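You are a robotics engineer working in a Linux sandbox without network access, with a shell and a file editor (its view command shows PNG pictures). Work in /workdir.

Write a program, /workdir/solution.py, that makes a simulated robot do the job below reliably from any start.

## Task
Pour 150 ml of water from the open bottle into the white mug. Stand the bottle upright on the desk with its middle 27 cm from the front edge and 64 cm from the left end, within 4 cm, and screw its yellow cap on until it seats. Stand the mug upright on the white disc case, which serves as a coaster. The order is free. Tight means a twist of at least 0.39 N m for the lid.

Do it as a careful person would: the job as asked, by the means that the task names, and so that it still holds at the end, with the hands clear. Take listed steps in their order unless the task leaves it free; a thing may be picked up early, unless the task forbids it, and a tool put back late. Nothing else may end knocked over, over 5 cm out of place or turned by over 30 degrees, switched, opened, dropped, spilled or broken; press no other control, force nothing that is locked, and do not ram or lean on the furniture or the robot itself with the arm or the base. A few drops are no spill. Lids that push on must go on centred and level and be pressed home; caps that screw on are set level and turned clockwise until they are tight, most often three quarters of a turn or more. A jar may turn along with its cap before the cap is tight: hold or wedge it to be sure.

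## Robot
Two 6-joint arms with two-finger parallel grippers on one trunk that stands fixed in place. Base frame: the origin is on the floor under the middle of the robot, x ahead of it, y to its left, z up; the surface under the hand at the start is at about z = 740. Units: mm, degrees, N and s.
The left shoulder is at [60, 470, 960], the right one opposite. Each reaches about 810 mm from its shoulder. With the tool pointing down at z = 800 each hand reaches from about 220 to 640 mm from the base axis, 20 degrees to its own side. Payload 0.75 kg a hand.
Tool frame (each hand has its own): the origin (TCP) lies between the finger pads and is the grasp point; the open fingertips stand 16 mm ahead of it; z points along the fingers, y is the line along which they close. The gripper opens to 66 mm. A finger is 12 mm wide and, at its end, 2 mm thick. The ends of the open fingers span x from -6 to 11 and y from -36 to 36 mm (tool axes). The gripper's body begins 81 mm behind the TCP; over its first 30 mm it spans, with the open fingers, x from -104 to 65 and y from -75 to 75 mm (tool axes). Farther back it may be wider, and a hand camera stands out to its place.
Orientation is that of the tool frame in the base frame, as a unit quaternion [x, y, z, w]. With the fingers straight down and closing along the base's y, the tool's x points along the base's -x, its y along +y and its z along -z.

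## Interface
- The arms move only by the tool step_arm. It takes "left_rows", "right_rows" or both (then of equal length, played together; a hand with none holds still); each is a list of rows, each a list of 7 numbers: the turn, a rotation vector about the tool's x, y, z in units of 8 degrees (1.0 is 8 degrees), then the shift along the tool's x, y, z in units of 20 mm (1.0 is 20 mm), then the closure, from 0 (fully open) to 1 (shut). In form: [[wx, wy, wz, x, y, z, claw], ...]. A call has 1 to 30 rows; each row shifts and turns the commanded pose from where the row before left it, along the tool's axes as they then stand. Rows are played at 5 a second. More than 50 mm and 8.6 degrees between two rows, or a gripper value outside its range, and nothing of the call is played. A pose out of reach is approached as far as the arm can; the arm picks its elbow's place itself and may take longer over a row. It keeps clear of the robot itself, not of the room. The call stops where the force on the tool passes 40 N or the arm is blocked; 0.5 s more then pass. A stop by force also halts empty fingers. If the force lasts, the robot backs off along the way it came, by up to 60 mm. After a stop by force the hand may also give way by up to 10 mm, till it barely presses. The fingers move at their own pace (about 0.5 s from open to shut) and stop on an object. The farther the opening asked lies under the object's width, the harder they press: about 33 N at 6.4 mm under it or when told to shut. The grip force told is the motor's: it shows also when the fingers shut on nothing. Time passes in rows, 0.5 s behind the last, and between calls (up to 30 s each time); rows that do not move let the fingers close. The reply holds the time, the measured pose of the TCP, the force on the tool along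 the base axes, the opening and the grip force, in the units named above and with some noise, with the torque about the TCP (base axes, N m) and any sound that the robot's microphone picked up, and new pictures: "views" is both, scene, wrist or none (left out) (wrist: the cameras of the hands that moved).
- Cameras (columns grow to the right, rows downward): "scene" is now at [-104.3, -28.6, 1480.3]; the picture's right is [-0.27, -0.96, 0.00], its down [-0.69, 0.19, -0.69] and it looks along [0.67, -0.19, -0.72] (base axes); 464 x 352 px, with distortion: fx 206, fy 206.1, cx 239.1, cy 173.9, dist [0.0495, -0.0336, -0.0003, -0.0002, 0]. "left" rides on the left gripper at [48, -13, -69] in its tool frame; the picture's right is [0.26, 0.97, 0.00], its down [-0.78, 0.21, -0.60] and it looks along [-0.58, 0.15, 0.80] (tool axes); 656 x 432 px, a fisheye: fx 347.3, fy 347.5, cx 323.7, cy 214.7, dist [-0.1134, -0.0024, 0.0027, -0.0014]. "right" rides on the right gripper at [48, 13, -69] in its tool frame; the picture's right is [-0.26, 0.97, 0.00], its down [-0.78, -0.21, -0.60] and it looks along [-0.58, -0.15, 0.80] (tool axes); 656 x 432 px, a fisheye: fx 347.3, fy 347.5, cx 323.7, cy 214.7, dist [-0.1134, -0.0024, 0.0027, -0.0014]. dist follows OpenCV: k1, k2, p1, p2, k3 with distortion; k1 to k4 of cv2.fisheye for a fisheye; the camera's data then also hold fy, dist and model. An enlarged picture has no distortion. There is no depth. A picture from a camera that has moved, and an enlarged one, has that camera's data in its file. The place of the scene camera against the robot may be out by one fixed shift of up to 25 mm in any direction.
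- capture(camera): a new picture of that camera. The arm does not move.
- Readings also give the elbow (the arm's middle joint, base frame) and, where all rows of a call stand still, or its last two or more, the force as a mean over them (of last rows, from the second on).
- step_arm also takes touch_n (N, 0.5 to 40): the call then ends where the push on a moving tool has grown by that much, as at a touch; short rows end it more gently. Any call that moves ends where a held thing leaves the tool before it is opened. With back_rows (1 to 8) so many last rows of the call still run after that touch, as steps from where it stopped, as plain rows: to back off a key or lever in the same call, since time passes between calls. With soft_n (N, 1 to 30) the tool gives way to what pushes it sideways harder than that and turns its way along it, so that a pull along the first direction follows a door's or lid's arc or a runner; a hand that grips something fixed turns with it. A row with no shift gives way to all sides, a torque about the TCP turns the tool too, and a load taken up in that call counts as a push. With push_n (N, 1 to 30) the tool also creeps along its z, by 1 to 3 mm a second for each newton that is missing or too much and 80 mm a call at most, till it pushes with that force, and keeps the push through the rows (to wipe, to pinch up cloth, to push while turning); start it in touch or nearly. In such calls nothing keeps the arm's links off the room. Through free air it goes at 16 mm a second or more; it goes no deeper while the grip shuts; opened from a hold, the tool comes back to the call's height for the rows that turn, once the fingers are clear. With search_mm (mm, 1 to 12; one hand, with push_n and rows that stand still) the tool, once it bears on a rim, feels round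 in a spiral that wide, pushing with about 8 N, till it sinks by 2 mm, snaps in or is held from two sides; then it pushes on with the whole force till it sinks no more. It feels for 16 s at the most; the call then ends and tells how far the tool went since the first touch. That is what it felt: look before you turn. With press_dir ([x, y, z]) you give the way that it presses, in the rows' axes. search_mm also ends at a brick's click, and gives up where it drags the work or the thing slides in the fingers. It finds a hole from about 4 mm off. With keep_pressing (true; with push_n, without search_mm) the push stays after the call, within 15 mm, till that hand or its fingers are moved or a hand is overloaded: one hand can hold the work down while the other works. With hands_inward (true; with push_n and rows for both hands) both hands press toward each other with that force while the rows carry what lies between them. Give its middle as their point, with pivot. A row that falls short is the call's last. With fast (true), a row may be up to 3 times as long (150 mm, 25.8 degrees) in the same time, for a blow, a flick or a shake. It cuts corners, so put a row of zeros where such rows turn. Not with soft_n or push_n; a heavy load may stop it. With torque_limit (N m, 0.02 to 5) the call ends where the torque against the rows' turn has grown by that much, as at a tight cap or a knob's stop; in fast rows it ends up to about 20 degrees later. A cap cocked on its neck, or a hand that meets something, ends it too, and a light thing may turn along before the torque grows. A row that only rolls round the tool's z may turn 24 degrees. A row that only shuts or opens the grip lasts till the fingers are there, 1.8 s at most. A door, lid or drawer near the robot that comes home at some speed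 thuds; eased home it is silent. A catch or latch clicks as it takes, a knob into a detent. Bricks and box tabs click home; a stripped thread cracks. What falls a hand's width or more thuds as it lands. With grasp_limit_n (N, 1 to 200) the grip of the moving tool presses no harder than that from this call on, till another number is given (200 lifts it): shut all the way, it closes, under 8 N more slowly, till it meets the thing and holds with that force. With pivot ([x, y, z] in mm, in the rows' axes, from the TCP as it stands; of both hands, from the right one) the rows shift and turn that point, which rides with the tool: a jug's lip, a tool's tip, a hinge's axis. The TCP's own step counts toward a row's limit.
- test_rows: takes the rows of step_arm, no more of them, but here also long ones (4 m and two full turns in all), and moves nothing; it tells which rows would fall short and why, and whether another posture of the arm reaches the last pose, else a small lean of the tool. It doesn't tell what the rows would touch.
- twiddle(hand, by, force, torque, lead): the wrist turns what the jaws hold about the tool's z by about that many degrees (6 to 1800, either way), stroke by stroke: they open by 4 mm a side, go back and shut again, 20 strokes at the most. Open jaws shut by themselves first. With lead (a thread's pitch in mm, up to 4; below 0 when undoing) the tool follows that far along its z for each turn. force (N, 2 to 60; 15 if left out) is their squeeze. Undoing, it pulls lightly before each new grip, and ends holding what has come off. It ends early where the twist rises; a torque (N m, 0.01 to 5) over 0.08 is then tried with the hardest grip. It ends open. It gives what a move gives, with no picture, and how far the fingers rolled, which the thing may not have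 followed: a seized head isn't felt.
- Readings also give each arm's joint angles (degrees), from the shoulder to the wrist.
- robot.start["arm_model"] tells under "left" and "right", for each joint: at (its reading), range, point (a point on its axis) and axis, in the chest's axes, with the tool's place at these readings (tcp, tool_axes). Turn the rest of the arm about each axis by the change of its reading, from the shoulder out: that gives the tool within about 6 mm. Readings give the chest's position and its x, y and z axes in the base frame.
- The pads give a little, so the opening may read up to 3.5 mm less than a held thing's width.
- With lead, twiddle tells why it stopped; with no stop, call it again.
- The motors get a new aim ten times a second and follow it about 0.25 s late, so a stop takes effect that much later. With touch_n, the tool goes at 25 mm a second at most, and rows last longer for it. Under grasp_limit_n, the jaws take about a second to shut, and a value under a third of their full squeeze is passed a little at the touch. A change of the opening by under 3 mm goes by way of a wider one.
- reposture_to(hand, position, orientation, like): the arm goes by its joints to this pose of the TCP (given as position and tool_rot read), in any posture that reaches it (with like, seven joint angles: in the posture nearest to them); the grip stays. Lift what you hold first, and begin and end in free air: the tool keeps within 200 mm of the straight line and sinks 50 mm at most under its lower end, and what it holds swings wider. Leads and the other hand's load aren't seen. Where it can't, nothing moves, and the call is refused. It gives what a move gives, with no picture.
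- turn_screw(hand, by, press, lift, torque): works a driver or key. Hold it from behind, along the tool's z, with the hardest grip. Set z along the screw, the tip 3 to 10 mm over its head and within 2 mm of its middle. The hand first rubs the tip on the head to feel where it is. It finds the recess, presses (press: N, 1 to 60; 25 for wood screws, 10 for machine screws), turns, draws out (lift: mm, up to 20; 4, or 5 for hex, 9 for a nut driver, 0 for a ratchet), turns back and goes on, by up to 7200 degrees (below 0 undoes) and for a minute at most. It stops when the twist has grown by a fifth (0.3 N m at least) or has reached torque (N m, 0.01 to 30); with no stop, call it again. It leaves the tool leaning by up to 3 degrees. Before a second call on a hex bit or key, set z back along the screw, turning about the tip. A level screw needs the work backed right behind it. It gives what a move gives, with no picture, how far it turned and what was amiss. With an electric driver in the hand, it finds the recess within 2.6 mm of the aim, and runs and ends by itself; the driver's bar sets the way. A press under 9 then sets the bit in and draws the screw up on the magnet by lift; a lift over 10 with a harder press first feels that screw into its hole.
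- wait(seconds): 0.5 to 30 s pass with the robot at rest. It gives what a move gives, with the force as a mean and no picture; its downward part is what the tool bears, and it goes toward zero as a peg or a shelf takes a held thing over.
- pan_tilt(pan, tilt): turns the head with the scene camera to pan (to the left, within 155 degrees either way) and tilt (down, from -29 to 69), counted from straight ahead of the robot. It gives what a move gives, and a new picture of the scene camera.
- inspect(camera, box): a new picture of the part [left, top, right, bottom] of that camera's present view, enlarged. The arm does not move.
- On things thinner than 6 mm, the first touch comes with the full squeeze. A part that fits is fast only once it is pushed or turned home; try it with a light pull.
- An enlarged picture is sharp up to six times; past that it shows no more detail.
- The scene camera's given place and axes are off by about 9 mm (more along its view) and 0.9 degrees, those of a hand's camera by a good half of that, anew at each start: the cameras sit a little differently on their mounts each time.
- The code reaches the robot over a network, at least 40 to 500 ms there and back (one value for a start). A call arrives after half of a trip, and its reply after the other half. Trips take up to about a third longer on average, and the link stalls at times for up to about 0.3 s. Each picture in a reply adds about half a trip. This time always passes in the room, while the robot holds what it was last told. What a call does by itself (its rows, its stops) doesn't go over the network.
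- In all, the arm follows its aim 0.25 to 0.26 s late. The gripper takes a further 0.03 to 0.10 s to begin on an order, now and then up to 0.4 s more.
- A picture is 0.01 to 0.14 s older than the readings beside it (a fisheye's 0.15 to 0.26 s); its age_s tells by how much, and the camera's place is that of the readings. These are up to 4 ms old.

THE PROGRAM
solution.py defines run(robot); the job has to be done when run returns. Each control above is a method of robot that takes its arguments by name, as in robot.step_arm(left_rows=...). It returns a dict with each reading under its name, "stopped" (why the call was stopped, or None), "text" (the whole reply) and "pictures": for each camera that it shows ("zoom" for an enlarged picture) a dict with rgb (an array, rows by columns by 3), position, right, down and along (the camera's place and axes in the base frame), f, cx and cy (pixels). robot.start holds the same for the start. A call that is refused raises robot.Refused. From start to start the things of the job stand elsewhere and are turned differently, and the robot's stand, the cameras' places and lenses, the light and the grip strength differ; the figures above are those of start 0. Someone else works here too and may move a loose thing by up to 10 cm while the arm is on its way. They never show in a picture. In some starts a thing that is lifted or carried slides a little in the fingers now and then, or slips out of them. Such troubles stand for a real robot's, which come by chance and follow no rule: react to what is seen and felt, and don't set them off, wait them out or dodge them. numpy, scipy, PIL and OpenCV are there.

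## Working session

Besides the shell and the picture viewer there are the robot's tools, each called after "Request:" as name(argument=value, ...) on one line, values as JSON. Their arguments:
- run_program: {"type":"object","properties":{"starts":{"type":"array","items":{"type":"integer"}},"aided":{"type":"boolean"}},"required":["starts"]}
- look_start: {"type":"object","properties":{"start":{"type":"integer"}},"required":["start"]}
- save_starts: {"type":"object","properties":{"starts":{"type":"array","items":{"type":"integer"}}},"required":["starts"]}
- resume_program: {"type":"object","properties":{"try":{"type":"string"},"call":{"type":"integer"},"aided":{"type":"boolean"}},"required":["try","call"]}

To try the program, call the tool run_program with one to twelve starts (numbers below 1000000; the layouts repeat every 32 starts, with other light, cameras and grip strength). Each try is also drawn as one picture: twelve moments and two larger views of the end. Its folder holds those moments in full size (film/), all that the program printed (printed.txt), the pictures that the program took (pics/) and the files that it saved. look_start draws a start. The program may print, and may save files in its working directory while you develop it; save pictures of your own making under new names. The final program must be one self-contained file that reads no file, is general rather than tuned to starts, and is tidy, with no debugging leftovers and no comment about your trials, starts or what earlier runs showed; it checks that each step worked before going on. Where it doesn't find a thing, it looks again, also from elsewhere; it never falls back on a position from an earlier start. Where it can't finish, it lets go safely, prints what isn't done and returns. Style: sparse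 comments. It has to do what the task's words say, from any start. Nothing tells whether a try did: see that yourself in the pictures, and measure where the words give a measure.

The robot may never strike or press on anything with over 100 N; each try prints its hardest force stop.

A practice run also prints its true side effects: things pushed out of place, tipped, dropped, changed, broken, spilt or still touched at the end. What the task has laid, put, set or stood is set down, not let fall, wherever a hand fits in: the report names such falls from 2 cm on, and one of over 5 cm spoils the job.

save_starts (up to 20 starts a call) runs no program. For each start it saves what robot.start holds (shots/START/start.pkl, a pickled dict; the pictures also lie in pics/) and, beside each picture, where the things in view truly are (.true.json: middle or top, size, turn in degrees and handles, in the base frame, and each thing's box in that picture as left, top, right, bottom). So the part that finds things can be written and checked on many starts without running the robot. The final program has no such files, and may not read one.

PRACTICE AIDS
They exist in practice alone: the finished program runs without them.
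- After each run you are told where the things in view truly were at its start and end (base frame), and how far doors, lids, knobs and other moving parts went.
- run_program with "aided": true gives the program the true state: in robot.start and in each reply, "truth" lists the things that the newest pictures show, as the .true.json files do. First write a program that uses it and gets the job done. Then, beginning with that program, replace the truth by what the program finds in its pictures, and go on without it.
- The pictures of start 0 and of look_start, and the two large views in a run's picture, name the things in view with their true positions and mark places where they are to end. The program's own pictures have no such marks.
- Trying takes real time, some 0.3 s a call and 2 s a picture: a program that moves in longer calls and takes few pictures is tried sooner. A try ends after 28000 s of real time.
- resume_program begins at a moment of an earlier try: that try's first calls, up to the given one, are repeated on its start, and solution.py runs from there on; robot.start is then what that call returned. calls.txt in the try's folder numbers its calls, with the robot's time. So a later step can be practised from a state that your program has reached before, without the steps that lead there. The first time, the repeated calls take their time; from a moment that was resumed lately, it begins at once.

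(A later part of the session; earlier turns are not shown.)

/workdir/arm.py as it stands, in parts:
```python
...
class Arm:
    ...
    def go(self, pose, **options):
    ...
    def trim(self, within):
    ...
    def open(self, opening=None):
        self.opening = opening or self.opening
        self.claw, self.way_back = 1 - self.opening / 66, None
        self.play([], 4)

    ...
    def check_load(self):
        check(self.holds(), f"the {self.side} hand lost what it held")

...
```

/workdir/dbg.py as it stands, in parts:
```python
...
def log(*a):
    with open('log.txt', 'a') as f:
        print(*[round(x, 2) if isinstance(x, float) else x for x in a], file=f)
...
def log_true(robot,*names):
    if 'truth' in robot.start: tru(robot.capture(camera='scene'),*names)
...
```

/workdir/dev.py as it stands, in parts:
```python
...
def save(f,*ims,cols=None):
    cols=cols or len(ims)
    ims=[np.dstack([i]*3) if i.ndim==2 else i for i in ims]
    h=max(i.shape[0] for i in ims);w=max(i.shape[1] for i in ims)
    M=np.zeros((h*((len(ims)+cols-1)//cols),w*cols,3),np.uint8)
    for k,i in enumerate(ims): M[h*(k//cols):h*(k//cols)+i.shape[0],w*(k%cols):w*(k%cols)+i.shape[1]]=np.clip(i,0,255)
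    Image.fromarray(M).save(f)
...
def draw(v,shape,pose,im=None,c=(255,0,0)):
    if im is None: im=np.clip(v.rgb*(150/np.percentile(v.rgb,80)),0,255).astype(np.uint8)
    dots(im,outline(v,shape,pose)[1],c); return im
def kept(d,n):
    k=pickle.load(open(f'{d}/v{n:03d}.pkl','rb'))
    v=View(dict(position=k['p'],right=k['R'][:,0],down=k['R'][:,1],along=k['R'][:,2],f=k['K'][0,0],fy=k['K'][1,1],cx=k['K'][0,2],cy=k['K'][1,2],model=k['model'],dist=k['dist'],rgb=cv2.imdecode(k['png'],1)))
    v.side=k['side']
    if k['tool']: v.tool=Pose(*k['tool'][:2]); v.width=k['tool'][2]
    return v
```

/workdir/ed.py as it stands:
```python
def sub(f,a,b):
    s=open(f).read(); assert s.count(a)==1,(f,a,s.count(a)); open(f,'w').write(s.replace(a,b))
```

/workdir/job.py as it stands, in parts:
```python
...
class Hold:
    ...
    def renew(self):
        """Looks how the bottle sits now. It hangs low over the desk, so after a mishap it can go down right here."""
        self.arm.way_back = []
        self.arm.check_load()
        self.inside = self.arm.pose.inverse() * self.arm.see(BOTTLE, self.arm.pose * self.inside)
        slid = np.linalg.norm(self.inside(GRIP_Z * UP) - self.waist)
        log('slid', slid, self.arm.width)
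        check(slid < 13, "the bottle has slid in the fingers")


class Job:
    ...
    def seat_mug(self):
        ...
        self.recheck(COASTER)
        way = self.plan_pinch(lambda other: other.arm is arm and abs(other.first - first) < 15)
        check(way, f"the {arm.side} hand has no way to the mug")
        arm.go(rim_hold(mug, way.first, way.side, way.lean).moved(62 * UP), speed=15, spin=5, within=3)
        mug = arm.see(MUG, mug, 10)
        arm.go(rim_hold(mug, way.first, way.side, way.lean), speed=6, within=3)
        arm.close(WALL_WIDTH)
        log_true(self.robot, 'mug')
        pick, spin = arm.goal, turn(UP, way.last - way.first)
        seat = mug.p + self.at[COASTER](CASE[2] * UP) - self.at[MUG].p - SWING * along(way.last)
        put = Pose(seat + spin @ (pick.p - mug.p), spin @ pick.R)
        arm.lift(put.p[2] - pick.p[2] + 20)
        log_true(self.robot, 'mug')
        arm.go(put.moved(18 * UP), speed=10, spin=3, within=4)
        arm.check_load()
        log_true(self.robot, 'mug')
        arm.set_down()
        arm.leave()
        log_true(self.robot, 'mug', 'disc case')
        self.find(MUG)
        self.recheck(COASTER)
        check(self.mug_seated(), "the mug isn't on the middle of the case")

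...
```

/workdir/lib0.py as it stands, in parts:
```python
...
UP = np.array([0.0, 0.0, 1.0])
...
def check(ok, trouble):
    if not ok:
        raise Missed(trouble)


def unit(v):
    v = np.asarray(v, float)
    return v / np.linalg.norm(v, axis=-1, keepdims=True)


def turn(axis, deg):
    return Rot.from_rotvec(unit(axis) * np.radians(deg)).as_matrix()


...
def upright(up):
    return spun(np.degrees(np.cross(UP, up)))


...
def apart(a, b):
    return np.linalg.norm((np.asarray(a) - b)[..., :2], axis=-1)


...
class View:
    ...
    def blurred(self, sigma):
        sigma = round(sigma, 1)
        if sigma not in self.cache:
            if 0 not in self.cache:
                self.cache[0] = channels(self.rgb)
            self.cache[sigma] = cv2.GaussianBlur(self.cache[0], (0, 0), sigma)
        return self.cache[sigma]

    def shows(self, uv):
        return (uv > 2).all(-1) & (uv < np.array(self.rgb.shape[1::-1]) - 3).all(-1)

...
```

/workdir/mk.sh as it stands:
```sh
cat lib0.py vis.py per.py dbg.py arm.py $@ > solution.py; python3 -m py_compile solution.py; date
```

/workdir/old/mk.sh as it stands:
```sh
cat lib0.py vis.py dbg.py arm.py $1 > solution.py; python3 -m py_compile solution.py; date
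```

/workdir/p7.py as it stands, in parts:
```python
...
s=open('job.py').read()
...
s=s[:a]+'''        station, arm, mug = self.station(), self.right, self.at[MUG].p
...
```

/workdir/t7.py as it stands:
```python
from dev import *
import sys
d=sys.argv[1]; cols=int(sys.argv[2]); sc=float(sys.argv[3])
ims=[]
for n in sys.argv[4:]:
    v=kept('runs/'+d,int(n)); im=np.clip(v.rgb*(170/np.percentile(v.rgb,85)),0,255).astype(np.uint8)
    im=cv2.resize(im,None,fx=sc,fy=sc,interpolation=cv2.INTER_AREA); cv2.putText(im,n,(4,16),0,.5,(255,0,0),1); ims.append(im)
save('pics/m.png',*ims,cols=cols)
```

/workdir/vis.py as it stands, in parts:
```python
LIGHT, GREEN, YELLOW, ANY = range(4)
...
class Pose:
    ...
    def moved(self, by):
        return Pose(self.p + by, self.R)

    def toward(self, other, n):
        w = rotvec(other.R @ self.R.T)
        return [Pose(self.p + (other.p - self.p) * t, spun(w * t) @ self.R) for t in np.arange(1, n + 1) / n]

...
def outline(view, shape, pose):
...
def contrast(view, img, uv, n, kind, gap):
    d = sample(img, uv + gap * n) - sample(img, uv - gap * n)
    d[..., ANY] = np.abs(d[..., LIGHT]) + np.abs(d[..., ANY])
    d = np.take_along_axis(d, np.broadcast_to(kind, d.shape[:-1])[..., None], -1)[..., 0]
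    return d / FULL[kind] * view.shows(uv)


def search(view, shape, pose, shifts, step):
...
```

```bash
cd /workdir && cat > p11.py <<'EOF'
from ed import sub
J='job.py'
sub(J,"        pick, spin = arm.goal, turn(UP, way.last - way.first)","        pick, width, spin = arm.goal, arm.width, turn(UP, way.last - way.first)")
sub(J,'''        arm.go(put.moved(18 * UP), speed=10, spin=3, within=4)
        arm.check_load()
''','''        arm.way_back = []
        for stage in arm.goal.toward(put.moved(18 * UP), int(apart(pick.p, put.p) / 28) + 1):
            check(arm.width > 0.72 * width, "the mug has slid in the fingers")
            arm.go(stage, speed=10, spin=3, within=6)
            log_true(self.robot, 'mug')
        arm.trim(4)
        arm.check_load()
''')
EOF
python3 p11.py; sh mk.sh job.py
```

```text
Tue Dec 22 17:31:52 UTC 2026
```

Request:
run_program(starts=[33,35,36,43,44,48,55,57,58,59,63,78], aided=true)

```text
start 33: the program ran to its end; ended at 583 s after 382 calls; force stops 0; side effects: none; picture: runs/033_start33/film.png
truly, at the start (base frame, mm): water bottle middle [455.0, -94.0, 846.0], turned -3.0 degrees; mug middle [452.0, 26.0, 787.0], turned 88.0 degrees; left desk end top [515.0, -155.0, 740.0], turned -90.0 degrees; sealed white disc case middle [590.0, -50.0, 745.0], turned -90.0 degrees; lid middle [360.0, -250.0, 746.0], turned -90.0 degrees; sponge middle [638.0, -260.0, 756.0]; keyboard middle [515.0, -500.0, 753.0], turned -88.0 degrees
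truly, at the end (base frame, mm): water bottle middle [443.0, -174.0, 846.0], turned -32.0 degrees; mug middle [597.0, -26.0, 798.0], turned 34.0 degrees; left desk end top [515.0, -155.0, 740.0], turned -90.0 degrees; sealed white disc case middle [590.0, -50.0, 745.0], turned -90.0 degrees; lid middle [443.0, -174.0, 950.0], turned 33.0 degrees; microfibre cloth middle [651.0, 279.0, 743.0], its own corners [[474.0, 437.0, 743.0], [495.0, 114.0, 744.0], [817.0, 128.0, 743.0], [797.0, 450.0, 745.0]], 100% lying open; keyboard middle [515.0, -500.0, 753.0], turned -88.0 degrees
Done, with about 151 ml in the mug.

start 35: the program ran to its end; ended at 448 s after 336 calls; force stops 0; side effects: none; picture: runs/033_start35/film.png
truly, at the start (base frame, mm): water bottle middle [548.0, -182.0, 846.0], turned 15.0 degrees; mug middle [444.0, 21.0, 787.0], turned 166.0 degrees; left desk end top [515.0, -155.0, 740.0], turned -90.0 degrees; sealed white disc case middle [590.0, -50.0, 745.0], turned -90.0 degrees; lid middle [360.0, -250.0, 746.0], turned -90.0 degrees
truly, at the end (base frame, mm): water bottle middle [436.0, -183.0, 846.0], turned 55.0 degrees; mug middle [578.0, -43.0, 798.0], turned 157.0 degrees; left desk end top [515.0, -155.0, 740.0], turned -90.0 degrees; sealed white disc case middle [593.0, -51.0, 745.0], turned -90.0 degrees; lid middle [436.0, -183.0, 950.0], turned 37.0 degrees; microfibre cloth middle [651.0, 279.0, 743.0], its own corners [[474.0, 437.0, 743.0], [495.0, 114.0, 744.0], [817.0, 128.0, 743.0], [797.0, 450.0, 745.0]], 100% lying open; keyboard middle [515.0, -500.0, 753.0], turned -88.0 degrees
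Done, with about 144 ml in the mug.

start 36: the program ran to its end; ended at 631 s after 384 calls; force stops 0; side effects: none; picture: runs/033_start36/film.png
truly, at the start (base frame, mm): water bottle middle [391.0, -63.0, 846.0], turned 32.0 degrees; mug middle [376.0, 63.0, 787.0], turned -109.0 degrees; left desk end top [465.0, -105.0, 740.0], turned -90.0 degrees; sealed white disc case middle [540.0, 0.0, 745.0], turned -90.0 degrees; lid middle [310.0, -200.0, 746.0], turned -90.0 degrees; sponge middle [588.0, -210.0, 756.0]
truly, at the end (base frame, mm): water bottle middle [393.0, -134.0, 846.0], turned -10.0 degrees; mug middle [548.0, -8.0, 798.0], turned -88.0 degrees; left desk end top [465.0, -105.0, 740.0], turned -90.0 degrees; sealed white disc case middle [540.0, 0.0, 745.0], turned -90.0 degrees; microfibre cloth middle [601.0, 329.0, 743.0], its own corners [[424.0, 487.0, 743.0], [445.0, 164.0, 744.0], [767.0, 178.0, 743.0], [747.0, 500.0, 745.0]], 100% lying open; keyboard middle [465.0, -450.0, 753.0], turned -88.0 degrees; lid middle [393.0, -134.0, 950.0], turned 30.0 degrees
truly, parts that move: monitor turns from 0 (shut) to -8 (open) degrees: 0 at the start, 0 to 0 on the way, 0 at the end; first amplifier level knob turns from 0 (shut) to 270 (open) degrees: 25 at the start, 25 to 25 on the way, 25 at the end
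Done, with about 150 ml in the mug.

start 43: the program ran to its end; ended at 444 s after 318 calls; force stops 0; side effects: none; picture: runs/033_start43/film.png
truly, at the start (base frame, mm): water bottle middle [450.0, -131.0, 846.0], turned 50.0 degrees; mug middle [373.0, 52.0, 787.0], turned -142.0 degrees; left desk end top [465.0, -105.0, 740.0], turned -90.0 degrees; sealed white disc case middle [540.0, 0.0, 745.0], turned -90.0 degrees; lid middle [310.0, -200.0, 746.0], turned -90.0 degrees; sponge middle [588.0, -210.0, 756.0]; keyboard middle [465.0, -450.0, 753.0], turned -88.0 degrees
truly, at the end (base frame, mm): water bottle middle [384.0, -123.0, 846.0], turned 74.0 degrees; mug middle [554.0, -7.0, 798.0], turned -75.0 degrees; left desk end top [465.0, -105.0, 740.0], turned -90.0 degrees; sealed white disc case middle [539.0, 3.0, 745.0], turned -90.0 degrees; microfibre cloth middle [601.0, 329.0, 743.0], its own corners [[424.0, 487.0, 743.0], [445.0, 164.0, 744.0], [767.0, 178.0, 743.0], [747.0, 500.0, 745.0]], 100% lying open; keyboard middle [465.0, -450.0, 753.0], turned -88.0 degrees; lid middle [384.0, -123.0, 950.0], turned 40.0 degrees
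truly, parts that move: monitor turns from 0 (shut) to -8 (open) degrees: 0 at the start, 0 to 0 on the way, 0 at the end
Done, with about 144 ml in the mug.

start 44: the program ran to its end; ended at 720 s after 434 calls; force stops 0; side effects: none; picture: runs/033_start44/film.png
truly, at the start (base frame, mm): water bottle middle [404.0, -54.0, 846.0], turned -55.0 degrees; mug middle [381.0, 72.0, 787.0], turned -67.0 degrees; left desk end top [465.0, -105.0, 740.0], turned -90.0 degrees; sealed white disc case middle [540.0, 0.0, 745.0], turned -90.0 degrees; lid middle [310.0, -200.0, 746.0], turned -90.0 degrees; sponge middle [588.0, -210.0, 756.0]
truly, at the end (base frame, mm): water bottle middle [391.0, -130.0, 846.0], turned -89.0 degrees; mug middle [555.0, -8.0, 798.0], turned 7.0 degrees; left desk end top [465.0, -105.0, 740.0], turned -90.0 degrees; sealed white disc case middle [538.0, 0.0, 745.0], turned -90.0 degrees; microfibre cloth middle [601.0, 329.0, 743.0], its own corners [[424.0, 487.0, 743.0], [445.0, 164.0, 744.0], [767.0, 178.0, 743.0], [747.0, 500.0, 745.0]], 100% lying open; keyboard middle [465.0, -450.0, 753.0], turned -88.0 degrees; lid middle [391.0, -130.0, 950.0], turned 27.0 degrees
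truly, parts that move: monitor turns from 0 (shut) to -8 (open) degrees: 0 at the start, 0 to 0 on the way, 0 at the end
close_bottle: the right arm stopped: right hand out of reach, approached as far as the arm can
Done, with about 146 ml in the mug.

start 48: the program ran to its end; ended at 483 s after 336 calls; force stops 0; side effects: none; picture: runs/033_start48/film.png
truly, at the start (base frame, mm): water bottle middle [464.0, -158.0, 846.0], turned 46.0 degrees; mug middle [384.0, 104.0, 787.0], turned -17.0 degrees; left desk end top [465.0, -105.0, 740.0], turned -90.0 degrees; sealed white disc case middle [540.0, 0.0, 745.0], turned -90.0 degrees; lid middle [310.0, -200.0, 746.0], turned -90.0 degrees; keyboard middle [465.0, -450.0, 753.0], turned -88.0 degrees; sponge middle [588.0, -210.0, 756.0]
truly, at the end (base frame, mm): water bottle middle [386.0, -142.0, 846.0], turned 81.0 degrees; mug middle [546.0, -24.0, 798.0], turned -82.0 degrees; left desk end top [465.0, -105.0, 740.0], turned -90.0 degrees; sealed white disc case middle [543.0, -3.0, 745.0], turned -90.0 degrees; microfibre cloth middle [601.0, 329.0, 743.0], its own corners [[424.0, 487.0, 743.0], [445.0, 164.0, 744.0], [767.0, 178.0, 743.0], [747.0, 500.0, 745.0]], 100% lying open; keyboard middle [465.0, -450.0, 753.0], turned -88.0 degrees; lid middle [386.0, -142.0, 950.0], turned 48.0 degrees
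truly, parts that move: monitor turns from 0 (shut) to -8 (open) degrees: 0 at the start, 0 to 0 on the way, 0 at the end
Done, with about 145 ml in the mug.

start 55: the program ran to its end; ended at 562 s after 351 calls; force stops 0; side effects: none; picture: runs/033_start55/film.png
truly, at the start (base frame, mm): water bottle middle [490.0, -133.0, 846.0], turned 82.0 degrees; mug middle [389.0, 89.0, 787.0], turned -159.0 degrees; left desk end top [465.0, -105.0, 740.0], turned -90.0 degrees; sealed white disc case middle [540.0, 0.0, 745.0], turned -90.0 degrees; lid middle [310.0, -200.0, 746.0], turned -90.0 degrees; sponge middle [588.0, -210.0, 756.0]
truly, at the end (base frame, mm): water bottle middle [381.0, -117.0, 846.0], turned 86.0 degrees; mug middle [538.0, -15.0, 798.0], turned -94.0 degrees; left desk end top [465.0, -105.0, 740.0], turned -90.0 degrees; sealed white disc case middle [541.0, -2.0, 745.0], turned -90.0 degrees; microfibre cloth middle [601.0, 329.0, 743.0], its own corners [[424.0, 487.0, 743.0], [445.0, 164.0, 744.0], [767.0, 178.0, 743.0], [747.0, 500.0, 745.0]], 100% lying open; keyboard middle [465.0, -450.0, 753.0], turned -88.0 degrees; lid middle [381.0, -117.0, 950.0], turned 50.0 degrees
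truly, parts that move: monitor turns from 0 (shut) to -8 (open) degrees: 0 at the start, 0 to 0 on the way, 0 at the end
pour: the bottle has slid in the fingers
Done, with about 152 ml in the mug.

start 57: the program ran to its end; ended at 570 s after 343 calls; force stops 0; side effects: none; picture: runs/033_start57/film.png
truly, at the start (base frame, mm): water bottle middle [458.0, -183.0, 846.0], turned 52.0 degrees; mug middle [394.0, 13.0, 787.0], turned -31.0 degrees; left desk end top [465.0, -155.0, 740.0], turned -90.0 degrees; sealed white disc case middle [540.0, -50.0, 745.0], turned -90.0 degrees; lid middle [310.0, -250.0, 746.0], turned -90.0 degrees
truly, at the end (base frame, mm): water bottle middle [395.0, -183.0, 846.0], turned 58.0 degrees; mug middle [560.0, -57.0, 798.0], turned -12.0 degrees; left desk end top [465.0, -155.0, 740.0], turned -90.0 degrees; sealed white disc case middle [542.0, -48.0, 745.0], turned -90.0 degrees; lid middle [395.0, -183.0, 950.0], turned 38.0 degrees; microfibre cloth middle [601.0, 279.0, 743.0], its own corners [[424.0, 437.0, 743.0], [445.0, 114.0, 744.0], [767.0, 128.0, 743.0], [747.0, 450.0, 745.0]], 100% lying open; keyboard middle [465.0, -500.0, 753.0], turned -88.0 degrees; sponge middle [588.0, -260.0, 756.0]; black headphones middle [684.0, -400.0, 783.0], turned -90.0 degrees
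truly, parts that move: monitor turns from 0 (shut) to -8 (open) degrees: 0 at the start, 0 to 0 on the way, 0 at the end
Done, with about 145 ml in the mug.

start 58: the program ran to its end; ended at 880 s after 457 calls; force stops 0; side effects: none; picture: runs/033_start58/film.png
truly, at the start (base frame, mm): water bottle middle [451.0, -182.0, 846.0], turned 133.0 degrees; mug middle [396.0, 5.0, 787.0], turned 6.0 degrees; left desk end top [465.0, -155.0, 740.0], turned -90.0 degrees; sealed white disc case middle [540.0, -50.0, 745.0], turned -90.0 degrees; lid middle [310.0, -250.0, 746.0], turned -90.0 degrees
truly, at the end (base frame, mm): water bottle middle [389.0, -169.0, 846.0], turned 137.0 degrees; mug middle [538.0, -29.0, 798.0], turned 26.0 degrees; left desk end top [465.0, -155.0, 740.0], turned -90.0 degrees; sealed white disc case middle [538.0, -54.0, 745.0], turned -89.0 degrees; lid middle [389.0, -169.0, 950.0], turned 26.0 degrees; keyboard middle [465.0, -500.0, 753.0], turned -88.0 degrees; microfibre cloth middle [601.0, 279.0, 743.0], its own corners [[424.0, 437.0, 743.0], [445.0, 114.0, 744.0], [767.0, 128.0, 743.0], [747.0, 450.0, 745.0]], 100% lying open; sponge middle [588.0, -260.0, 756.0]; black headphones middle [684.0, -400.0, 783.0], turned -90.0 degrees
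truly, parts that move: monitor turns from 0 (shut) to -8 (open) degrees: 0 at the start, 0 to 0 on the way, 0 at the end
seat_mug: the mug has slid in the fingers
close_bottle: the right arm stopped: right hand out of reach, approached as far as the arm can
Done, with about 161 ml in the mug.

start 59: the program ran to its end; ended at 532 s after 373 calls; force stops 0; side effects: none; picture: runs/033_start59/film.png
truly, at the start (base frame, mm): water bottle middle [461.0, -87.0, 846.0], turned -56.0 degrees; mug middle [475.0, 37.0, 787.0], turned -90.0 degrees; left desk end top [515.0, -155.0, 740.0], turned -90.0 degrees; sealed white disc case middle [590.0, -50.0, 745.0], turned -90.0 degrees; lid middle [360.0, -250.0, 746.0], turned -90.0 degrees
truly, at the end (base frame, mm): water bottle middle [440.0, -177.0, 846.0], turned -89.0 degrees; mug middle [595.0, -69.0, 798.0], turned -106.0 degrees; left desk end top [515.0, -155.0, 740.0], turned -90.0 degrees; sealed white disc case middle [591.0, -49.0, 745.0], turned -90.0 degrees; lid middle [440.0, -177.0, 950.0], turned 36.0 degrees; microfibre cloth middle [651.0, 279.0, 743.0], its own corners [[474.0, 437.0, 743.0], [495.0, 114.0, 744.0], [817.0, 128.0, 743.0], [797.0, 450.0, 745.0]], 100% lying open; keyboard middle [515.0, -500.0, 753.0], turned -88.0 degrees
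Done, with about 157 ml in the mug.

start 63: the program ran to its end; ended at 568 s after 428 calls; force stops 0; side effects: none; picture: runs/033_start63/film.png
truly, at the start (base frame, mm): water bottle middle [404.0, -95.0, 846.0], turned 90.0 degrees; mug middle [363.0, 9.0, 787.0], turned -154.0 degrees; left desk end top [465.0, -155.0, 740.0], turned -90.0 degrees; sealed white disc case middle [540.0, -50.0, 745.0], turned -90.0 degrees; lid middle [310.0, -250.0, 746.0], turned -90.0 degrees; sponge middle [588.0, -260.0, 756.0]; keyboard middle [465.0, -500.0, 753.0], turned -88.0 degrees
truly, at the end (base frame, mm): water bottle middle [378.0, -171.0, 846.0], turned 80.0 degrees; mug middle [544.0, -48.0, 798.0], turned -104.0 degrees; left desk end top [465.0, -155.0, 740.0], turned -90.0 degrees; sealed white disc case middle [540.0, -50.0, 745.0], turned -90.0 degrees; lid middle [378.0, -171.0, 950.0], turned 40.0 degrees; microfibre cloth middle [601.0, 279.0, 743.0], its own corners [[424.0, 437.0, 743.0], [445.0, 114.0, 744.0], [767.0, 128.0, 743.0], [747.0, 450.0, 745.0]], 100% lying open; keyboard middle [465.0, -500.0, 753.0], turned -88.0 degrees; sponge middle [588.0, -260.0, 756.0]; black headphones middle [684.0, -400.0, 783.0], turned -90.0 degrees
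truly, parts that move: monitor turns from 0 (shut) to -8 (open) degrees: 0 at the start, 0 to 0 on the way, 0 at the end
seat_mug: the bottle has slid in the fingers
close_bottle: the right arm stopped: right hand out of reach, approached as far as the arm can
Done, with about 149 ml in the mug.

start 78: the program ran to its end; ended at 595 s after 377 calls; force stops 0; side effects: none; picture: runs/033_start78/film.png
truly, at the start (base frame, mm): water bottle middle [406.0, -84.0, 846.0], turned -22.0 degrees; mug middle [414.0, 33.0, 787.0], turned -95.0 degrees; left desk end top [465.0, -155.0, 740.0], turned -90.0 degrees; sealed white disc case middle [540.0, -50.0, 745.0], turned -90.0 degrees; lid middle [310.0, -250.0, 746.0], turned -90.0 degrees; sponge middle [588.0, -260.0, 756.0]; keyboard middle [465.0, -500.0, 753.0], turned -88.0 degrees
truly, at the end (base frame, mm): water bottle middle [397.0, -172.0, 846.0], turned -31.0 degrees; mug middle [533.0, -61.0, 798.0], turned -130.0 degrees; left desk end top [465.0, -155.0, 740.0], turned -90.0 degrees; sealed white disc case middle [542.0, -48.0, 745.0], turned -90.0 degrees; lid middle [397.0, -172.0, 950.0], turned 33.0 degrees; microfibre cloth middle [601.0, 279.0, 743.0], its own corners [[424.0, 437.0, 743.0], [445.0, 114.0, 744.0], [767.0, 128.0, 743.0], [747.0, 450.0, 745.0]], 100% lying open; keyboard middle [465.0, -500.0, 753.0], turned -88.0 degrees; sponge middle [588.0, -260.0, 756.0]; black headphones middle [684.0, -400.0, 783.0], turned -90.0 degrees
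truly, parts that move: monitor turns from 0 (shut) to -8 (open) degrees: 0 at the start, 0 to 0 on the way, 0 at the end
Done, with about 146 ml in the mug.
```

```bash
cd /workdir; cp job.py old/job_033.py; cp arm.py old/arm_033.py; for s in 44 58 63; do python3 lg.py 033_start$s 'out of reach' 9 m 7; grep -h "out of reach" runs/033_start$s/log.txt | head -1 | cut -c190-400; echo; done; python3 t34.py runs/033_*
```

```text
twist 258 0.52
 TRUE bottle [332, -55, 847] -99 1 [740, 954]
 TRUE lid [331, -55, 950] 24 1 [944, 957]
R339 [330 -54.7 965] err [-0.4 -0.3 -0.8] [0.7 -0.4 1.7] F [4 1 17] q [57 28 68 -0 83 111] w 30.3 
twist 262 0.61
 TRUE bottle [332, -55, 847] -99 1 [740, 954]
 TRUE lid [331, -55, 950] 21 1 [944, 957]
R341 [330 -54.7 965] err [-0.9 -1 -0.4] [0.5 -0.3 1.7] F [-7 -12 -4] q [57 28 68 -0 83 110] w 48.2 right hand out of reach, approached as far as the arm can: row 1 (row 1
MISSED the right arm stopped: right hand out of reach, approached as far as the arm can
he arm can: row 1 (row 1: the arm can't take that pose from this posture; short by 0.0 mm and 3.0 degrees)

twist 262 0.55
 TRUE bottle [329, -100, 847] 129 0 [740, 953]
 TRUE lid [329, -99, 950] 22 1 [944, 957]
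R365 [331 -101 962] err [0.9 1.6 -3] [0.5 -0.5 2.3] F [11 13 15] q [54 22 80 -1 79 114] w 30.3 
twist 266 0.64
 TRUE bottle [329, -100, 847] 129 0 [740, 953]
 TRUE lid [329, -99, 950] 18 0 [944, 957]
R367 [331 -101 962] err [0.8 1.6 -2.8] [0.5 -0.5 2.7] F [-2 -2 -0] q [54 22 80 -1 79 114] w 48.4 right hand out of reach, approached as far as the arm can: row 1 (row 1: 
MISSED the right arm stopped: right hand out of reach, approached as far as the arm can
he arm can: row 1 (row 1: the arm can't take that pose from this posture; short by 0.0 mm and 3.0 degrees)

twist 258 0.57
 TRUE bottle [330, -104, 847] 58 1 [740, 954]
 TRUE lid [328, -104, 950] 27 1 [943, 957]
R333 [329 -108 965] err [-0 -1.2 -2.8] [0 -0.1 2.2] F [7 7 14] q [54 20 82 -1 79 110] w 30.4 
twist 262 0.67
 TRUE bottle [330, -104, 847] 58 1 [740, 954]
 TRUE lid [328, -104, 950] 24 1 [943, 957]
R335 [329 -108 965] err [0.2 -1.4 -2.9] [-0 -0.2 2.6] F [4 4 4] q [54 20 82 -1 79 109] w 48.6 right hand out of reach, approached as far as the arm can: row 1 (row 1: the
MISSED the right arm stopped: right hand out of reach, approached as far as the arm can
arm can: row 1 (row 1: the arm can't take that pose from this posture; short by 0.0 mm and 3.0 degrees)

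033_33 r lean 30.0 side -1.0 rot -48.0 | (t5 m+4 a+0 w5.5) (t4 m+24 a+22 w5.4) (t5 m+30 a+27 w5.4) (t5 m+32 a+28 w5.4) (t6 m+40 a+34 w5.4) (t5 m+38 a+33 w5.4) (t5 m+34 a+28 w5.4) (t5 m+34 a+28 w5.4) (t5 m+34 a+28 w5.4) [-9. 13.]
033_35 r lean 50.0 side 1.0 rot -17.0 | (t1 m+0 a+0 w9.8) (t4 m+26 a+30 w8.1) (t5 m+38 a+41 w8.1) (t4 m+36 a+39 w8.1) (t4 m+34 a+37 w8.1) (t4 m+34 a+37 w8.1) (t4 m+32 a+37 w8.1) (t4 m+30 a+34 w8.1) (t4 m+30 a+34 w8.1) [2. 1.]
033_36 l lean 37.0 side -1.0 rot 36.0 | (t1 m+0 a+0 w9.2) (t4 m+26 a+26 w8.0) (t5 m+34 a+36 w8.0) (t4 m+28 a+31 w8.0) (t3 m+26 a+30 w8.0) (t3 m+24 a+28 w8.0) (t3 m+22 a+26 w8.0) (t3 m+22 a+25 w8.0) (t3 m+20 a+24 w8.0) (t3 m+20 a+24 w8.0) [ 7. 11.]
033_43 l lean 37.0 side -1.0 rot 66.0 | (t1 m+0 a+0 w9.1) (t6 m+26 a+25 w8.0) (t6 m+40 a+39 w7.9) (t5 m+36 a+37 w7.9) (t5 m+32 a+35 w7.9) (t4 m+28 a+32 w7.9) (t3 m+24 a+30 w7.9) (t3 m+22 a+29 w7.9) (t2 m+20 a+28 w7.9) (t2 m+20 a+28 w7.9) [10.  8.]
033_44 l lean 44.0 side 1.0 rot 56.0 | (t4 m+2 a+0 w9.1) (t3 m+26 a+27 w8.6) (t3 m+32 a+34 w8.5) (t5 m+40 a+42 w8.5) (t4 m+34 a+35 w8.5) (t4 m+32 a+32 w8.5) (t5 m+32 a+32 w8.3) (t5 m+32 a+30 w8.3) (t5 m+32 a+30 w8.3) [ -2. -10.]
033_48 l lean 30.0 side -1.0 rot -69.0 | (t3 m+2 a+0 w7.4) (t4 m+30 a+28 w7.2) (t4 m+42 a+40 w7.2) (t5 m+38 a+37 w7.2) (t6 m+34 a+36 w7.2) (t6 m+32 a+35 w7.2) (t6 m+28 a+34 w7.1) (t6 m+26 a+32 w7.1) (t7 m+22 a+31 w7.1) (t7 m+24 a+31 w6.0) [ 0. -2.]
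033_55 l lean 30.0 side 1.0 rot 63.0 | (t1 m+0 a+0 w7.4) (t2 m+28 a+28 w7.3) (t2 m+40 a+40 w7.3) (t2 m+38 a+38 w7.3) (t2 m+36 a+36 w6.6) (t2 m+34 a+35 w6.6) (t2 m+32 a+33 w6.6) (t2 m+32 a+33 w6.6) [-2.  6.]
033_57 r lean 22.0 side 1.0 rot 23.0 | (t0 m+0 a+0 w5.5) (t1 m+28 a+28 w5.5) (t1 m+28 a+28 w5.5) (t0 m+28 a+27 w5.5) (t0 m+28 a+28 w5.5) (t0 m+34 a+34 w5.4) (t1 m+40 a+40 w5.4) (t2 m+34 a+34 w5.4) (t2 m+34 a+34 w5.4) [-1. -5.]
033_58 r lean 30.0 side 1.0 rot -20.0 | (t4 m+2 a+0 w6.9) (t8 m+36 a+31 w5.5) (t8 m+42 a+37 w5.5) (t7 m+38 a+34 w5.5) (t7 m+38 a+33 w5.1) (t7 m+36 a+32 w5.1) (t7 m+36 a+31 w5.1) (t11 m+34 a+31 w4.6) MISSED the mug has slid in the fingers
033_59 l lean 55.0 side -1.0 rot 8.0 | (t1 m+0 a+0 w10.1) (t5 m+32 a+30 w8.4) (t6 m+42 a+41 w8.4) (t6 m+42 a+40 w8.4) (t6 m+40 a+39 w8.4) (t6 m+38 a+38 w8.4) (t5 m+36 a+36 w8.4) (t6 m+34 a+34 w8.4) (t6 m+34 a+34 w8.4) [ 9. -2.]
033_63 l lean 44.0 side -1.0 rot 53.0 | (t0 m+0 a+0 w9.4) (t3 m+26 a+25 w8.7) (t5 m+42 a+38 w8.7) (t4 m+36 a+34 w8.6) (t3 m+30 a+29 w8.6) (t3 m+30 a+28 w8.6) (t2 m+28 a+27 w8.6) (t2 m+28 a+26 w8.6) (t2 m+26 a+24 w8.6) (t2 m+28 a+26 w8.6) [ 9. 20.]
033_78 r lean 22.0 side -1.0 rot -31.0 | (t2 m+0 a+0 w4.9) (t2 m+28 a+27 w5.0) (t3 m+32 a+32 w5.0) (t3 m+36 a+37 w5.0) (t3 m+34 a+34 w5.0) (t3 m+32 a+32 w5.0) (t3 m+32 a+32 w5.0) (t3 m+32 a+32 w5.0) (t3 m+32 a+32 w5.0) (t3 m+32 a+32 w5.0) [3. 2.]
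```

```bash
cd /workdir && cat > t21.py <<'EOF'
import sys,re
for d in sys.argv[1:]:
    L=open(d+'/log.txt').read().split('\n'); o=[]
    for i,l in enumerate(L):
        if l.startswith('watch'):
            m=re.search(r'watch (\S+) ring off \[(.*?)\] tilt (\S+) (\S+) rim (\S+) .* level (\S+) (\S+)',l)
            if float(m[7])>.35: o.append(f'L{float(m[6]):.1f}'+('?' if float(m[7])<.8 else ''))
        if l.startswith('dose'):
            t=L[i+1].split('213.0]')[1].split()[1] if 'TRUE' in L[i+1] else ''
            if o and o[-1].startswith('[') and not any(x[0]=='L' for x in o): o.pop()
            o.append('[%.1f a%.1f t%s]'%(*map(float,l.split()[1:3]),t))
        if l.startswith('gauge'): o.append(l)
        if l.startswith('MISSED') and o: o.append('!')
    print(d[5:].replace('start',''),' '.join(o))
EOF
python3 t21.py runs/033_* runs/026_*
```

```text
033_33 [83.5 a86.0 t84] L34.9 [84.2 a86.6 t85] L40.3 [84.3 a86.7 t85] L43.0 gauge 42.98 1.0
033_35 [85.0 a86.6 t84] L33.7 [85.8 a87.3 t84] L39.3 [86.0 a87.4 t85] L41.3 gauge 41.36 1.0
033_36 [85.0 a86.0 t83] L27.6? [86.5 a87.4 t84] L36.0 [87.1 a88.0 t85] L40.5 [87.2 a88.3 t85] L42.6 gauge 42.74 1.0
033_43 [83.5 a81.9 t83] L28.9? [84.9 a83.0 t84] L35.9 [85.5 a83.8 t85] L41.1 gauge 41.16 1.0
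033_44 [83.5 a84.5 t84] L33.6 [84.3 a85.4 t84] L39.2 [84.6 a85.4 t85] L41.9 gauge 41.85 1.0 !
033_48 [83.5 a80.9 t84] L32.5 [84.5 a82.0 t85] L38.4 [84.8 a81.8 t85] L40.4 [84.9 a82.0 t85] L41.2 gauge 41.43 1.0
033_55 [85.0 a84.2 t83] L27.1? [86.6 a86.3 t85] L37.7 [87.0 a86.8 t85] L43.2 !
033_57 [83.5 a85.1 t84] L34.5 [84.2 a85.8 t84] L39.0 [84.5 a85.9 t84] L40.7 [84.6 a85.9 t84] L41.7 gauge 41.49 1.0
033_58 [83.5 a83.5 t82] L26.4 [85.2 a85.1 t84] L36.2 [85.7 a85.7 t85] L40.2 [85.8 a85.7 t84] L40.2 L40.5 [86.3 a85.4 t84] L40.3 L40.5 [86.8 a85.7 t84] L40.2 [87.3 a86.3 t84] L40.4 [87.8 a86.5 t84] L40.5 [88.3 a87.5 t85] L45.5 gauge 45.54 1.0 !
033_59 [85.0 a83.4 t84] L32.9 [85.9 a84.5 t85] L40.4 [86.0 a84.2 t85] L40.7 [86.5 a84.8 t85] L44.5 gauge 44.47 1.0
033_63 [83.5 a83.6 t83] L30.9 [84.7 a84.9 t85] L38.8 [84.9 a85.1 t85] L42.5 gauge 42.51 1.0 !
033_78 [85.0 a83.9 t83] L30.8 [86.2 a84.9 t84] L37.2 [86.6 a85.4 t85] L41.9 gauge 41.87 1.0
026_32 
026_37 [85.0 a85.3 t83] L31.8 [86.0 a86.7 t85] L40.0 [86.2 a86.9 t85] L43.2 gauge 43.48 0.99
026_38 [85.0 a81.4 t83] L30.2 [86.2 a82.6 t84] L36.9 [86.7 a83.4 t85] L42.4 gauge 42.66 1.0
026_39 [85.0 a78.6 t83] L29.9? [86.3 a80.3 t85] L38.9 [86.5 a80.7 t85] L43.4 gauge 43.45 0.99
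026_41 [85.0 a80.0 t82] L21.6? [87.2 a81.7 t84] L31.4 L31.3 [88.3 a82.7 t85] L37.9 [88.7 a83.1 t85] L41.5 gauge 41.59 1.0
026_42 [83.5 a82.0 t83] L28.2 [85.0 a83.8 t85] L37.8 [85.3 a84.4 t85] L43.6 gauge 43.56 0.99
026_45 [83.5 a83.7 t83] L29.9 [84.8 a84.8 t85] L37.8? [85.1 a85.5 t85] L43.4? gauge 43.2 0.96
026_46 [83.5 a83.0 t83] L26.0 [85.2 a84.5 t84] L34.6 [85.9 a85.4 t85] L42.0 gauge 42.02 1.0
026_52 [83.5 a83.5 t83] L26.1? [85.2 a85.6 t85] L38.0 [85.5 a85.6 t85] L41.9 gauge 42.16 0.99
026_53 [85.0 a79.7 t84] L32.4 [86.0 a80.7 t85] L39.5 [86.2 a80.9 t83] L39.6 L39.5 [86.7 a81.2 t83] L39.3 [87.2 a81.9 t84] L39.7 [87.7 a82.1 t84] L39.6 L39.6 [88.2 a82.8 t85] L40.5 [88.3 a82.8 t84] L40.8 !
026_60 [85.0 a79.8 t83] L30.1? [86.2 a80.8 t84] L35.9 [86.8 a81.3 t84] L39.2 [87.1 a81.6 t83] L39.4 L39.3 [87.6 a81.9 t84] L39.4 [88.1 a82.6 t84] L39.3 [88.6 a82.5 t84] L39.4 [89.1 a83.1 t84] L41.0 gauge 40.94 1.0
026_61 [83.5 a81.4 t83] L28.6? [84.9 a82.5 t84] L36.2 [85.5 a83.2 t85] L40.2 [85.6 a83.4 t85] L43.2 gauge 43.27 1.0 !
```

```bash
cd /workdir && python3 lg.py 033_start63 'has slid' 18 m 14; echo; python3 lg.py 033_start55 'has slid' 12 m 8; echo;  python3 lg.py 026_start61 'lost sight' 18 m 10
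```

```text
 TRUE bottle [404, -95, 846] 90 0 [740, 953]
R58 [416 -101 865] err [2 -0.2 -3.3] [-0.2 0.2 -0.3] F [6 2 -16] q [29 36 116 -58 -63 23] w 58.2 
 cands 0 [57]
 see bottle [419 -99.1 751] [-0.4 -1.4] 0.57 in tool [-92.3 -1.5 -19.2] v31
slid 12.05 58.2
R60 [403 -177 874] err [3.2 1.1 2.3] [0.2 0.3 -0.1] F [10 3 -16] q [27 25 136 -38 -62 10] w 58.2 
 cands 0 [56.9]
 see bottle [405 -184 766] [0.3 2.6] 0.57 in tool [-92.4 -1.7 -19] v32
slid 13.89 58.2
MISSED the bottle has slid in the fingers
 TRUE bottle [395, -170, 875] 71 1 [768, 982]
 TRUE mug [363, 9, 787] -154 0 [740, 835] 
 TRUE lid [310, -250, 746] -90 0 [740, 753]
R63 [403 -177 874] err [2.9 2.3 -26.7] [1.7 -1.5 -0.2] F [-7 -5 10] q [27 33 134 -35 -69 5] w 58 
R64 [406 -175 847] err [0.5 0.2 0] [-0.2 -0.3 0] F [-7 -5 7] q [27 33 134 -35 -69 5] w 66 
R65 [406 -175 927] err [0.7 1.1 -10.9] [-0.7 0.3 0] F [8 5 -11] q [27 18 136 -39 -58 14] w 66 
R66 [406 -175 1055] err [0.2 0.7 -15.2] [-1.1 1 -0.4] F [2 -2 -10] q [27 1 135 -43 -52 29] w 66 
R67 [516 -406 1060] err [2.4 3.2 -12.7] [-0 1.5 0.7] F [12 2 -7] q [8 -2 136 -1 -43 1] w 66 

watch 0.27 ring off [-3.6 -8.8 0] tilt 62.8 63.29 rim 0.67 [-0.1 0.1 0.4] level 43.16 0.94
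 TRUE bottle [582, -107, 874] 36 61 [785, 963]
R164 [498 -148 885] err [3.4 0.3 -4.1] [-1.2 0.1 0.1] F [11 11 -13] q [50 38 112 50 -62 -86] w 55.9 
R165 [498 -149 885] err [2.1 2.4 -3.3] [-1.4 -0.2 -0.1] F [8 11 -16] q [46 32 117 35 -50 -18] w 55.9 
 cands 0 [55.7]
 see bottle [495 -147 778] [-1.3 -1.8] 0.56 in tool [-96.4 -3.4 -33.1] v54
slid 13.87 55.9
MISSED the bottle has slid in the fingers
 TRUE bottle [488, -143, 882] 44 2 [774, 990]
 TRUE mug [538, -15, 798] -94 0 [750, 845] 
 TRUE lid [310, -200, 746] -90 0 [740, 753]
R168 [498 -149 885] err [2.2 0.9 -36.8] [0.2 -1.8 0.1] F [-8 -7 11] q [45 39 116 31 -56 -12] w 55.5 

L303 [318 -0 857] err [1.3 -0.7 -4.2] [-0.2 -0.2 0.1] F [8 -9 -12] q [47 38 112 -54 -57 23] w 58.8 
 cands 0 [21.2]
 see bottle [322 0.1 753] [-0.1 -3.6] 0.21 in tool [-106 3.1 -12.5] v81
slid 2.35 58.8
L305 [396 -67.9 855] err [2.7 1 5.8] [-0.8 -0.5 0] F [-7 14 5] q [58 44 97 0 -39 -3] w 58.8 
 cands 0 [15.8]
 see bottle [402 -66.2 762] [0.1 -2.8] 0.16 in tool [-106 2.4 -12.5] v82
MISSED the left hand's camera lost sight of the bottle
 TRUE bottle [400, -66, 854] 93 1 [747, 962]
 TRUE mug [548, 43, 798] -63 0 [750, 845] 
 TRUE lid [399, -63, 958] 57 1 [951, 965]
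L308 [396 -67.9 855] err [3.5 -2 -2.1] [-1.7 -1.4 0.1] F [-5 10 9] q [58 46 96 1 -41 -3] w 58.8 
L309 [399 -69.9 853] err [-0.4 0.7 -3.7] [0.2 0.1 -0] F [-2 7 5] q [58 46 96 1 -41 -3] w 66.1 
L310 [399 -69.9 933] err [-0.6 -0.4 -26.5] [1.5 1.2 0.1] F [8 -11 -11] q [58 38 97 1 -32 -3] w 66.1 
L311 [399 -69.9 1055] err [0.8 -1.3 -31.9] [2.3 1.6 0.3] F [1 2 -11] q [58 27 97 2 -31 -1] w 66.1 
L312 [516 406 1060] err [3.6 -2.1 -15.1] [0.4 1.9 -0.4] F [15 -3 -4] q [8 -2 136 -0 -42 0] w 66.1 
===== close_bottle
===== seat_mug
```

```bash
cd /workdir && grep -n "see bottle " runs/026_start61/log.txt | sed 's/  */ /g' | awk '{print $(NF-6), $(NF-5)}' | tr '\n' ';' | cut -c1-400; python3 t7.py 026_start61 3 0.6 68 81 82; python3 - <<'EOF'
import glob,re,numpy as np
S=[]
for f in glob.glob('runs/0[23][3-9]_*/log.txt'):
    L=open(f).read().split('\n')
    for i,l in enumerate(L):
        m=re.match(r'   see (.*?) \[.*?\] \[.*?\] (\S+) in tool',l)
        if m: S.append((m[1],float(m[2]),f[5:-8]))
for k in set(s[0] for s in S):
    v=sorted((s[1],s[2]) for s in S if s[0]==k); print(k,len(v),np.percentile([x[0] for x in v],[2,10,50]),v[:9])
EOF
```

```text
-0.8] 0.77;] 0.72;0.56 in;-1.6] 0.49;-2.5] 0.48;0.46 in;0.48 in;] 0.3;-2.8] 0.6;-3.1] 0.54;-3.4] 0.53;-2.1] 0.43;-3.6] 0.21;-2.8] 0.16;
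cap 190 [0.5356 0.59   0.75  ] [(0.49, '023_start4'), (0.5, '026_start53'), (0.52, '023_start25'), (0.52, '033_start36'), (0.54, '023_start5'), (0.54, '026_start61'), (0.55, '025_start2'), (0.55, '026_start39'), (0.55, '026_start42')]
bottle's neck 190 [0.4356 0.5    0.59  ] [(0.39, '023_start25'), (0.42, '023_start4'), (0.42, '025_start30'), (0.42, '026_start37'), (0.44, '023_start5'), (0.44, '033_start35'), (0.45, '026_start37'), (0.45, '033_start36'), (0.45, '033_start55')]
bottle 874 [0.2646 0.45   0.56  ] [(0.14, '023_start10'), (0.15, '023_start10'), (0.16, '026_start61'), (0.17, '023_start10'), (0.2, '023_start10'), (0.21, '026_start61'), (0.22, '023_start10'), (0.22, '025_start31'), (0.23, '023_start27')]
cap on the bottle 15 [0.53  0.534 0.57 ] [(0.53, '023_start24'), (0.53, '033_start58'), (0.54, '025_start30'), (0.54, '033_start58'), (0.55, '023_start24'), (0.55, '033_start44'), (0.56, '025_start30'), (0.57, '033_start44'), (0.58, '033_start63')]
mug 122 [0.1484 0.452  0.58  ] [(0.07, '023_start27'), (0.13, '023_start31'), (0.14, '025_start9'), (0.16, '027_start21'), (0.17, '023_start28'), (0.25, '026_start32'), (0.26, '025_start18'), (0.28, '026_start32'), (0.34, '023_start5')]
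```

View /workdir/pics/m.png

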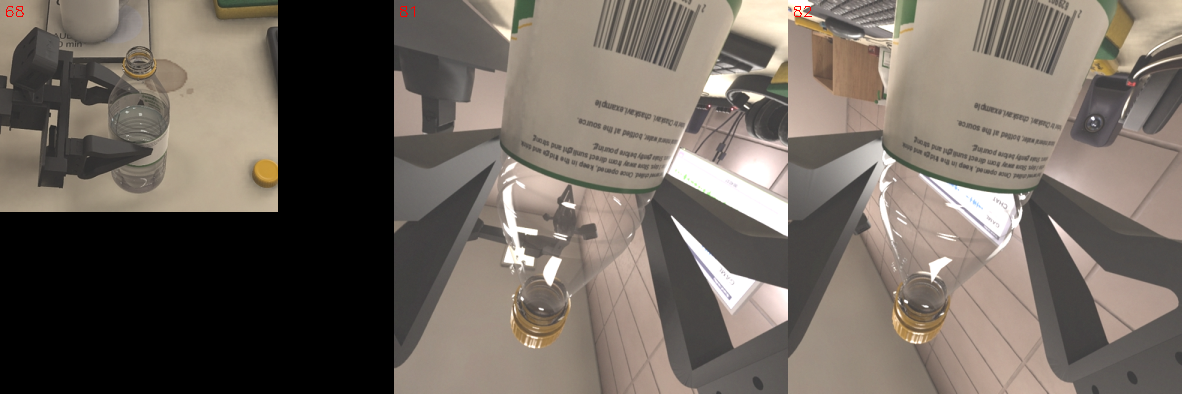

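```bash
cd /workdir && cat dev.py | head -60; cat t33.py | head -30
```

```text
import json,glob,os,pickle
exec(open('/workdir/lib0.py').read()+open('/workdir/vis.py').read()+open('/workdir/per.py').read())
from PIL import Image
np.set_printoptions(precision=2,suppress=True,linewidth=200)
def pic(f):
    j=json.load(open(f[:-4]+'.json')); j['rgb']=np.array(Image.open(f).convert('RGB')); return j
def load(f): return View(pic(f))
def pics(d,kind='zoom'): return sorted(glob.glob(f'{d}/pics/*_{kind}.png'))
def truth(d): return {t['name']:t for t in json.load(open(d+'/truth.json'))}
def recs(d): return [json.loads(l) for l in open(d+'/rec.txt')]
def grab(img,uv):
    uv=np.asarray(uv,np.float32)
    return cv2.remap(img,uv[...,0],uv[...,1],cv2.INTER_LINEAR)
def save(f,*ims,cols=None):
    cols=cols or len(ims)
    ims=[np.dstack([i]*3) if i.ndim==2 else i for i in ims]
    h=max(i.shape[0] for i in ims);w=max(i.shape[1] for i in ims)
    M=np.zeros((h*((len(ims)+cols-1)//cols),w*cols,3),np.uint8)
    for k,i in enumerate(ims): M[h*(k//cols):h*(k//cols)+i.shape[0],w*(k%cols):w*(k%cols)+i.shape[1]]=np.clip(i,0,255)
    Image.fromarray(M).save(f)
def dots(img,uv,c=(255,0,0)):
    for u in np.asarray(uv).reshape(-1,2):
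        if np.all(np.abs(u)<5000): cv2.circle(img,tuple(int(round(x*16)) for x in u),8,c,-1,cv2.LINE_AA,4)

def draw(v,shape,pose,im=None,c=(255,0,0)):
    if im is None: im=np.clip(v.rgb*(150/np.percentile(v.rgb,80)),0,255).astype(np.uint8)
    dots(im,outline(v,shape,pose)[1],c); return im
def kept(d,n):
    k=pickle.load(open(f'{d}/v{n:03d}.pkl','rb'))
    v=View(dict(position=k['p'],right=k['R'][:,0],down=k['R'][:,1],along=k['R'][:,2],f=k['K'][0,0],fy=k['K'][1,1],cx=k['K'][0,2],cy=k['K'][1,2],model=k['model'],dist=k['dist'],rgb=cv2.imdecode(k['png'],1)))
    v.side=k['side']
    if k['tool']: v.tool=Pose(*k['tool'][:2]); v.width=k['tool'][2]
    return v
from dev import *
import time
d='runs/023_start10'
v=kept(d,55); kind=BOTTLE; g=2.0; span=55
guess=Pose([422,-62,742])
ends=guess([kind.low*UP,kind.high*UP])
t=time.time()
shifts=sight_grid(v,ends.mean(0),span,g,0.7*span,3*g)
score=search(v,kind.shapes[0],guess,shifts,g); print(len(shifts),time.time()-t)
kept_=[]
for i in np.argsort(-score)[:3000]:
    if all(np.linalg.norm(shifts[i]-shifts[k])>15 for k in kept_): kept_.append(i)
    if len(kept_)>7: break
res=[]
for i in kept_:
    f=guess.moved(shifts[i])
    for shape in kind.shapes: f=fit([v],shape,f,(30,30,30,6,6,0),g*np.array([2.5,2,1.5,1,.6,.4]))
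    print(shifts[i],round(score[i],2),f.p,f.up[:2]*57.3,round(f.score,2)); res.append(f)
print(time.time()-t)
save('pics/m.png',draw(v,bottle_shape,max(res,key=lambda f:f.score)),v.blurred(.8)[...,GREEN]*800)
```

```bash
cd /workdir && cat > t35.py <<'EOF'
from dev import *
v=kept('runs/026_start61',81); f=Pose([322,0.1,753],upright(unit([-0.1/57.3,-3.6/57.3,1])))
P,uv,n,kind=outline(v,bottle_shape,f); c=contrast(v,v.blurred(0.8),uv,n,kind,1.5); s=v.shows(uv)
i=0
for name,k in (('low',32),('band in',24),('top',12),('flanks',32),('ring lo',20),('ring hi',20),('ring fl',8)):
    print(name,s[i:i+k].sum(),c[i:i+k][s[i:i+k]].mean().round(2) if s[i:i+k].any() else None); i+=k
b=v.blurred(.8)
save('pics/m.png',draw(v,bottle_shape,f),np.dstack([b[...,YELLOW]*500,b[...,GREEN]*800,0*b[...,0]]))
print(v.rgb[312,330],v.rgb[250,330],v.rgb[300,600])
EOF
python3 t35.py
```

```text
low 32 0.0
band in 24 0.0
top 12 -0.01
flanks 32 1.57
ring lo 20 -0.15
ring hi 20 0.41
ring fl 8 0.55
[40 49 38] [87 80 72] [181 164 163]
```

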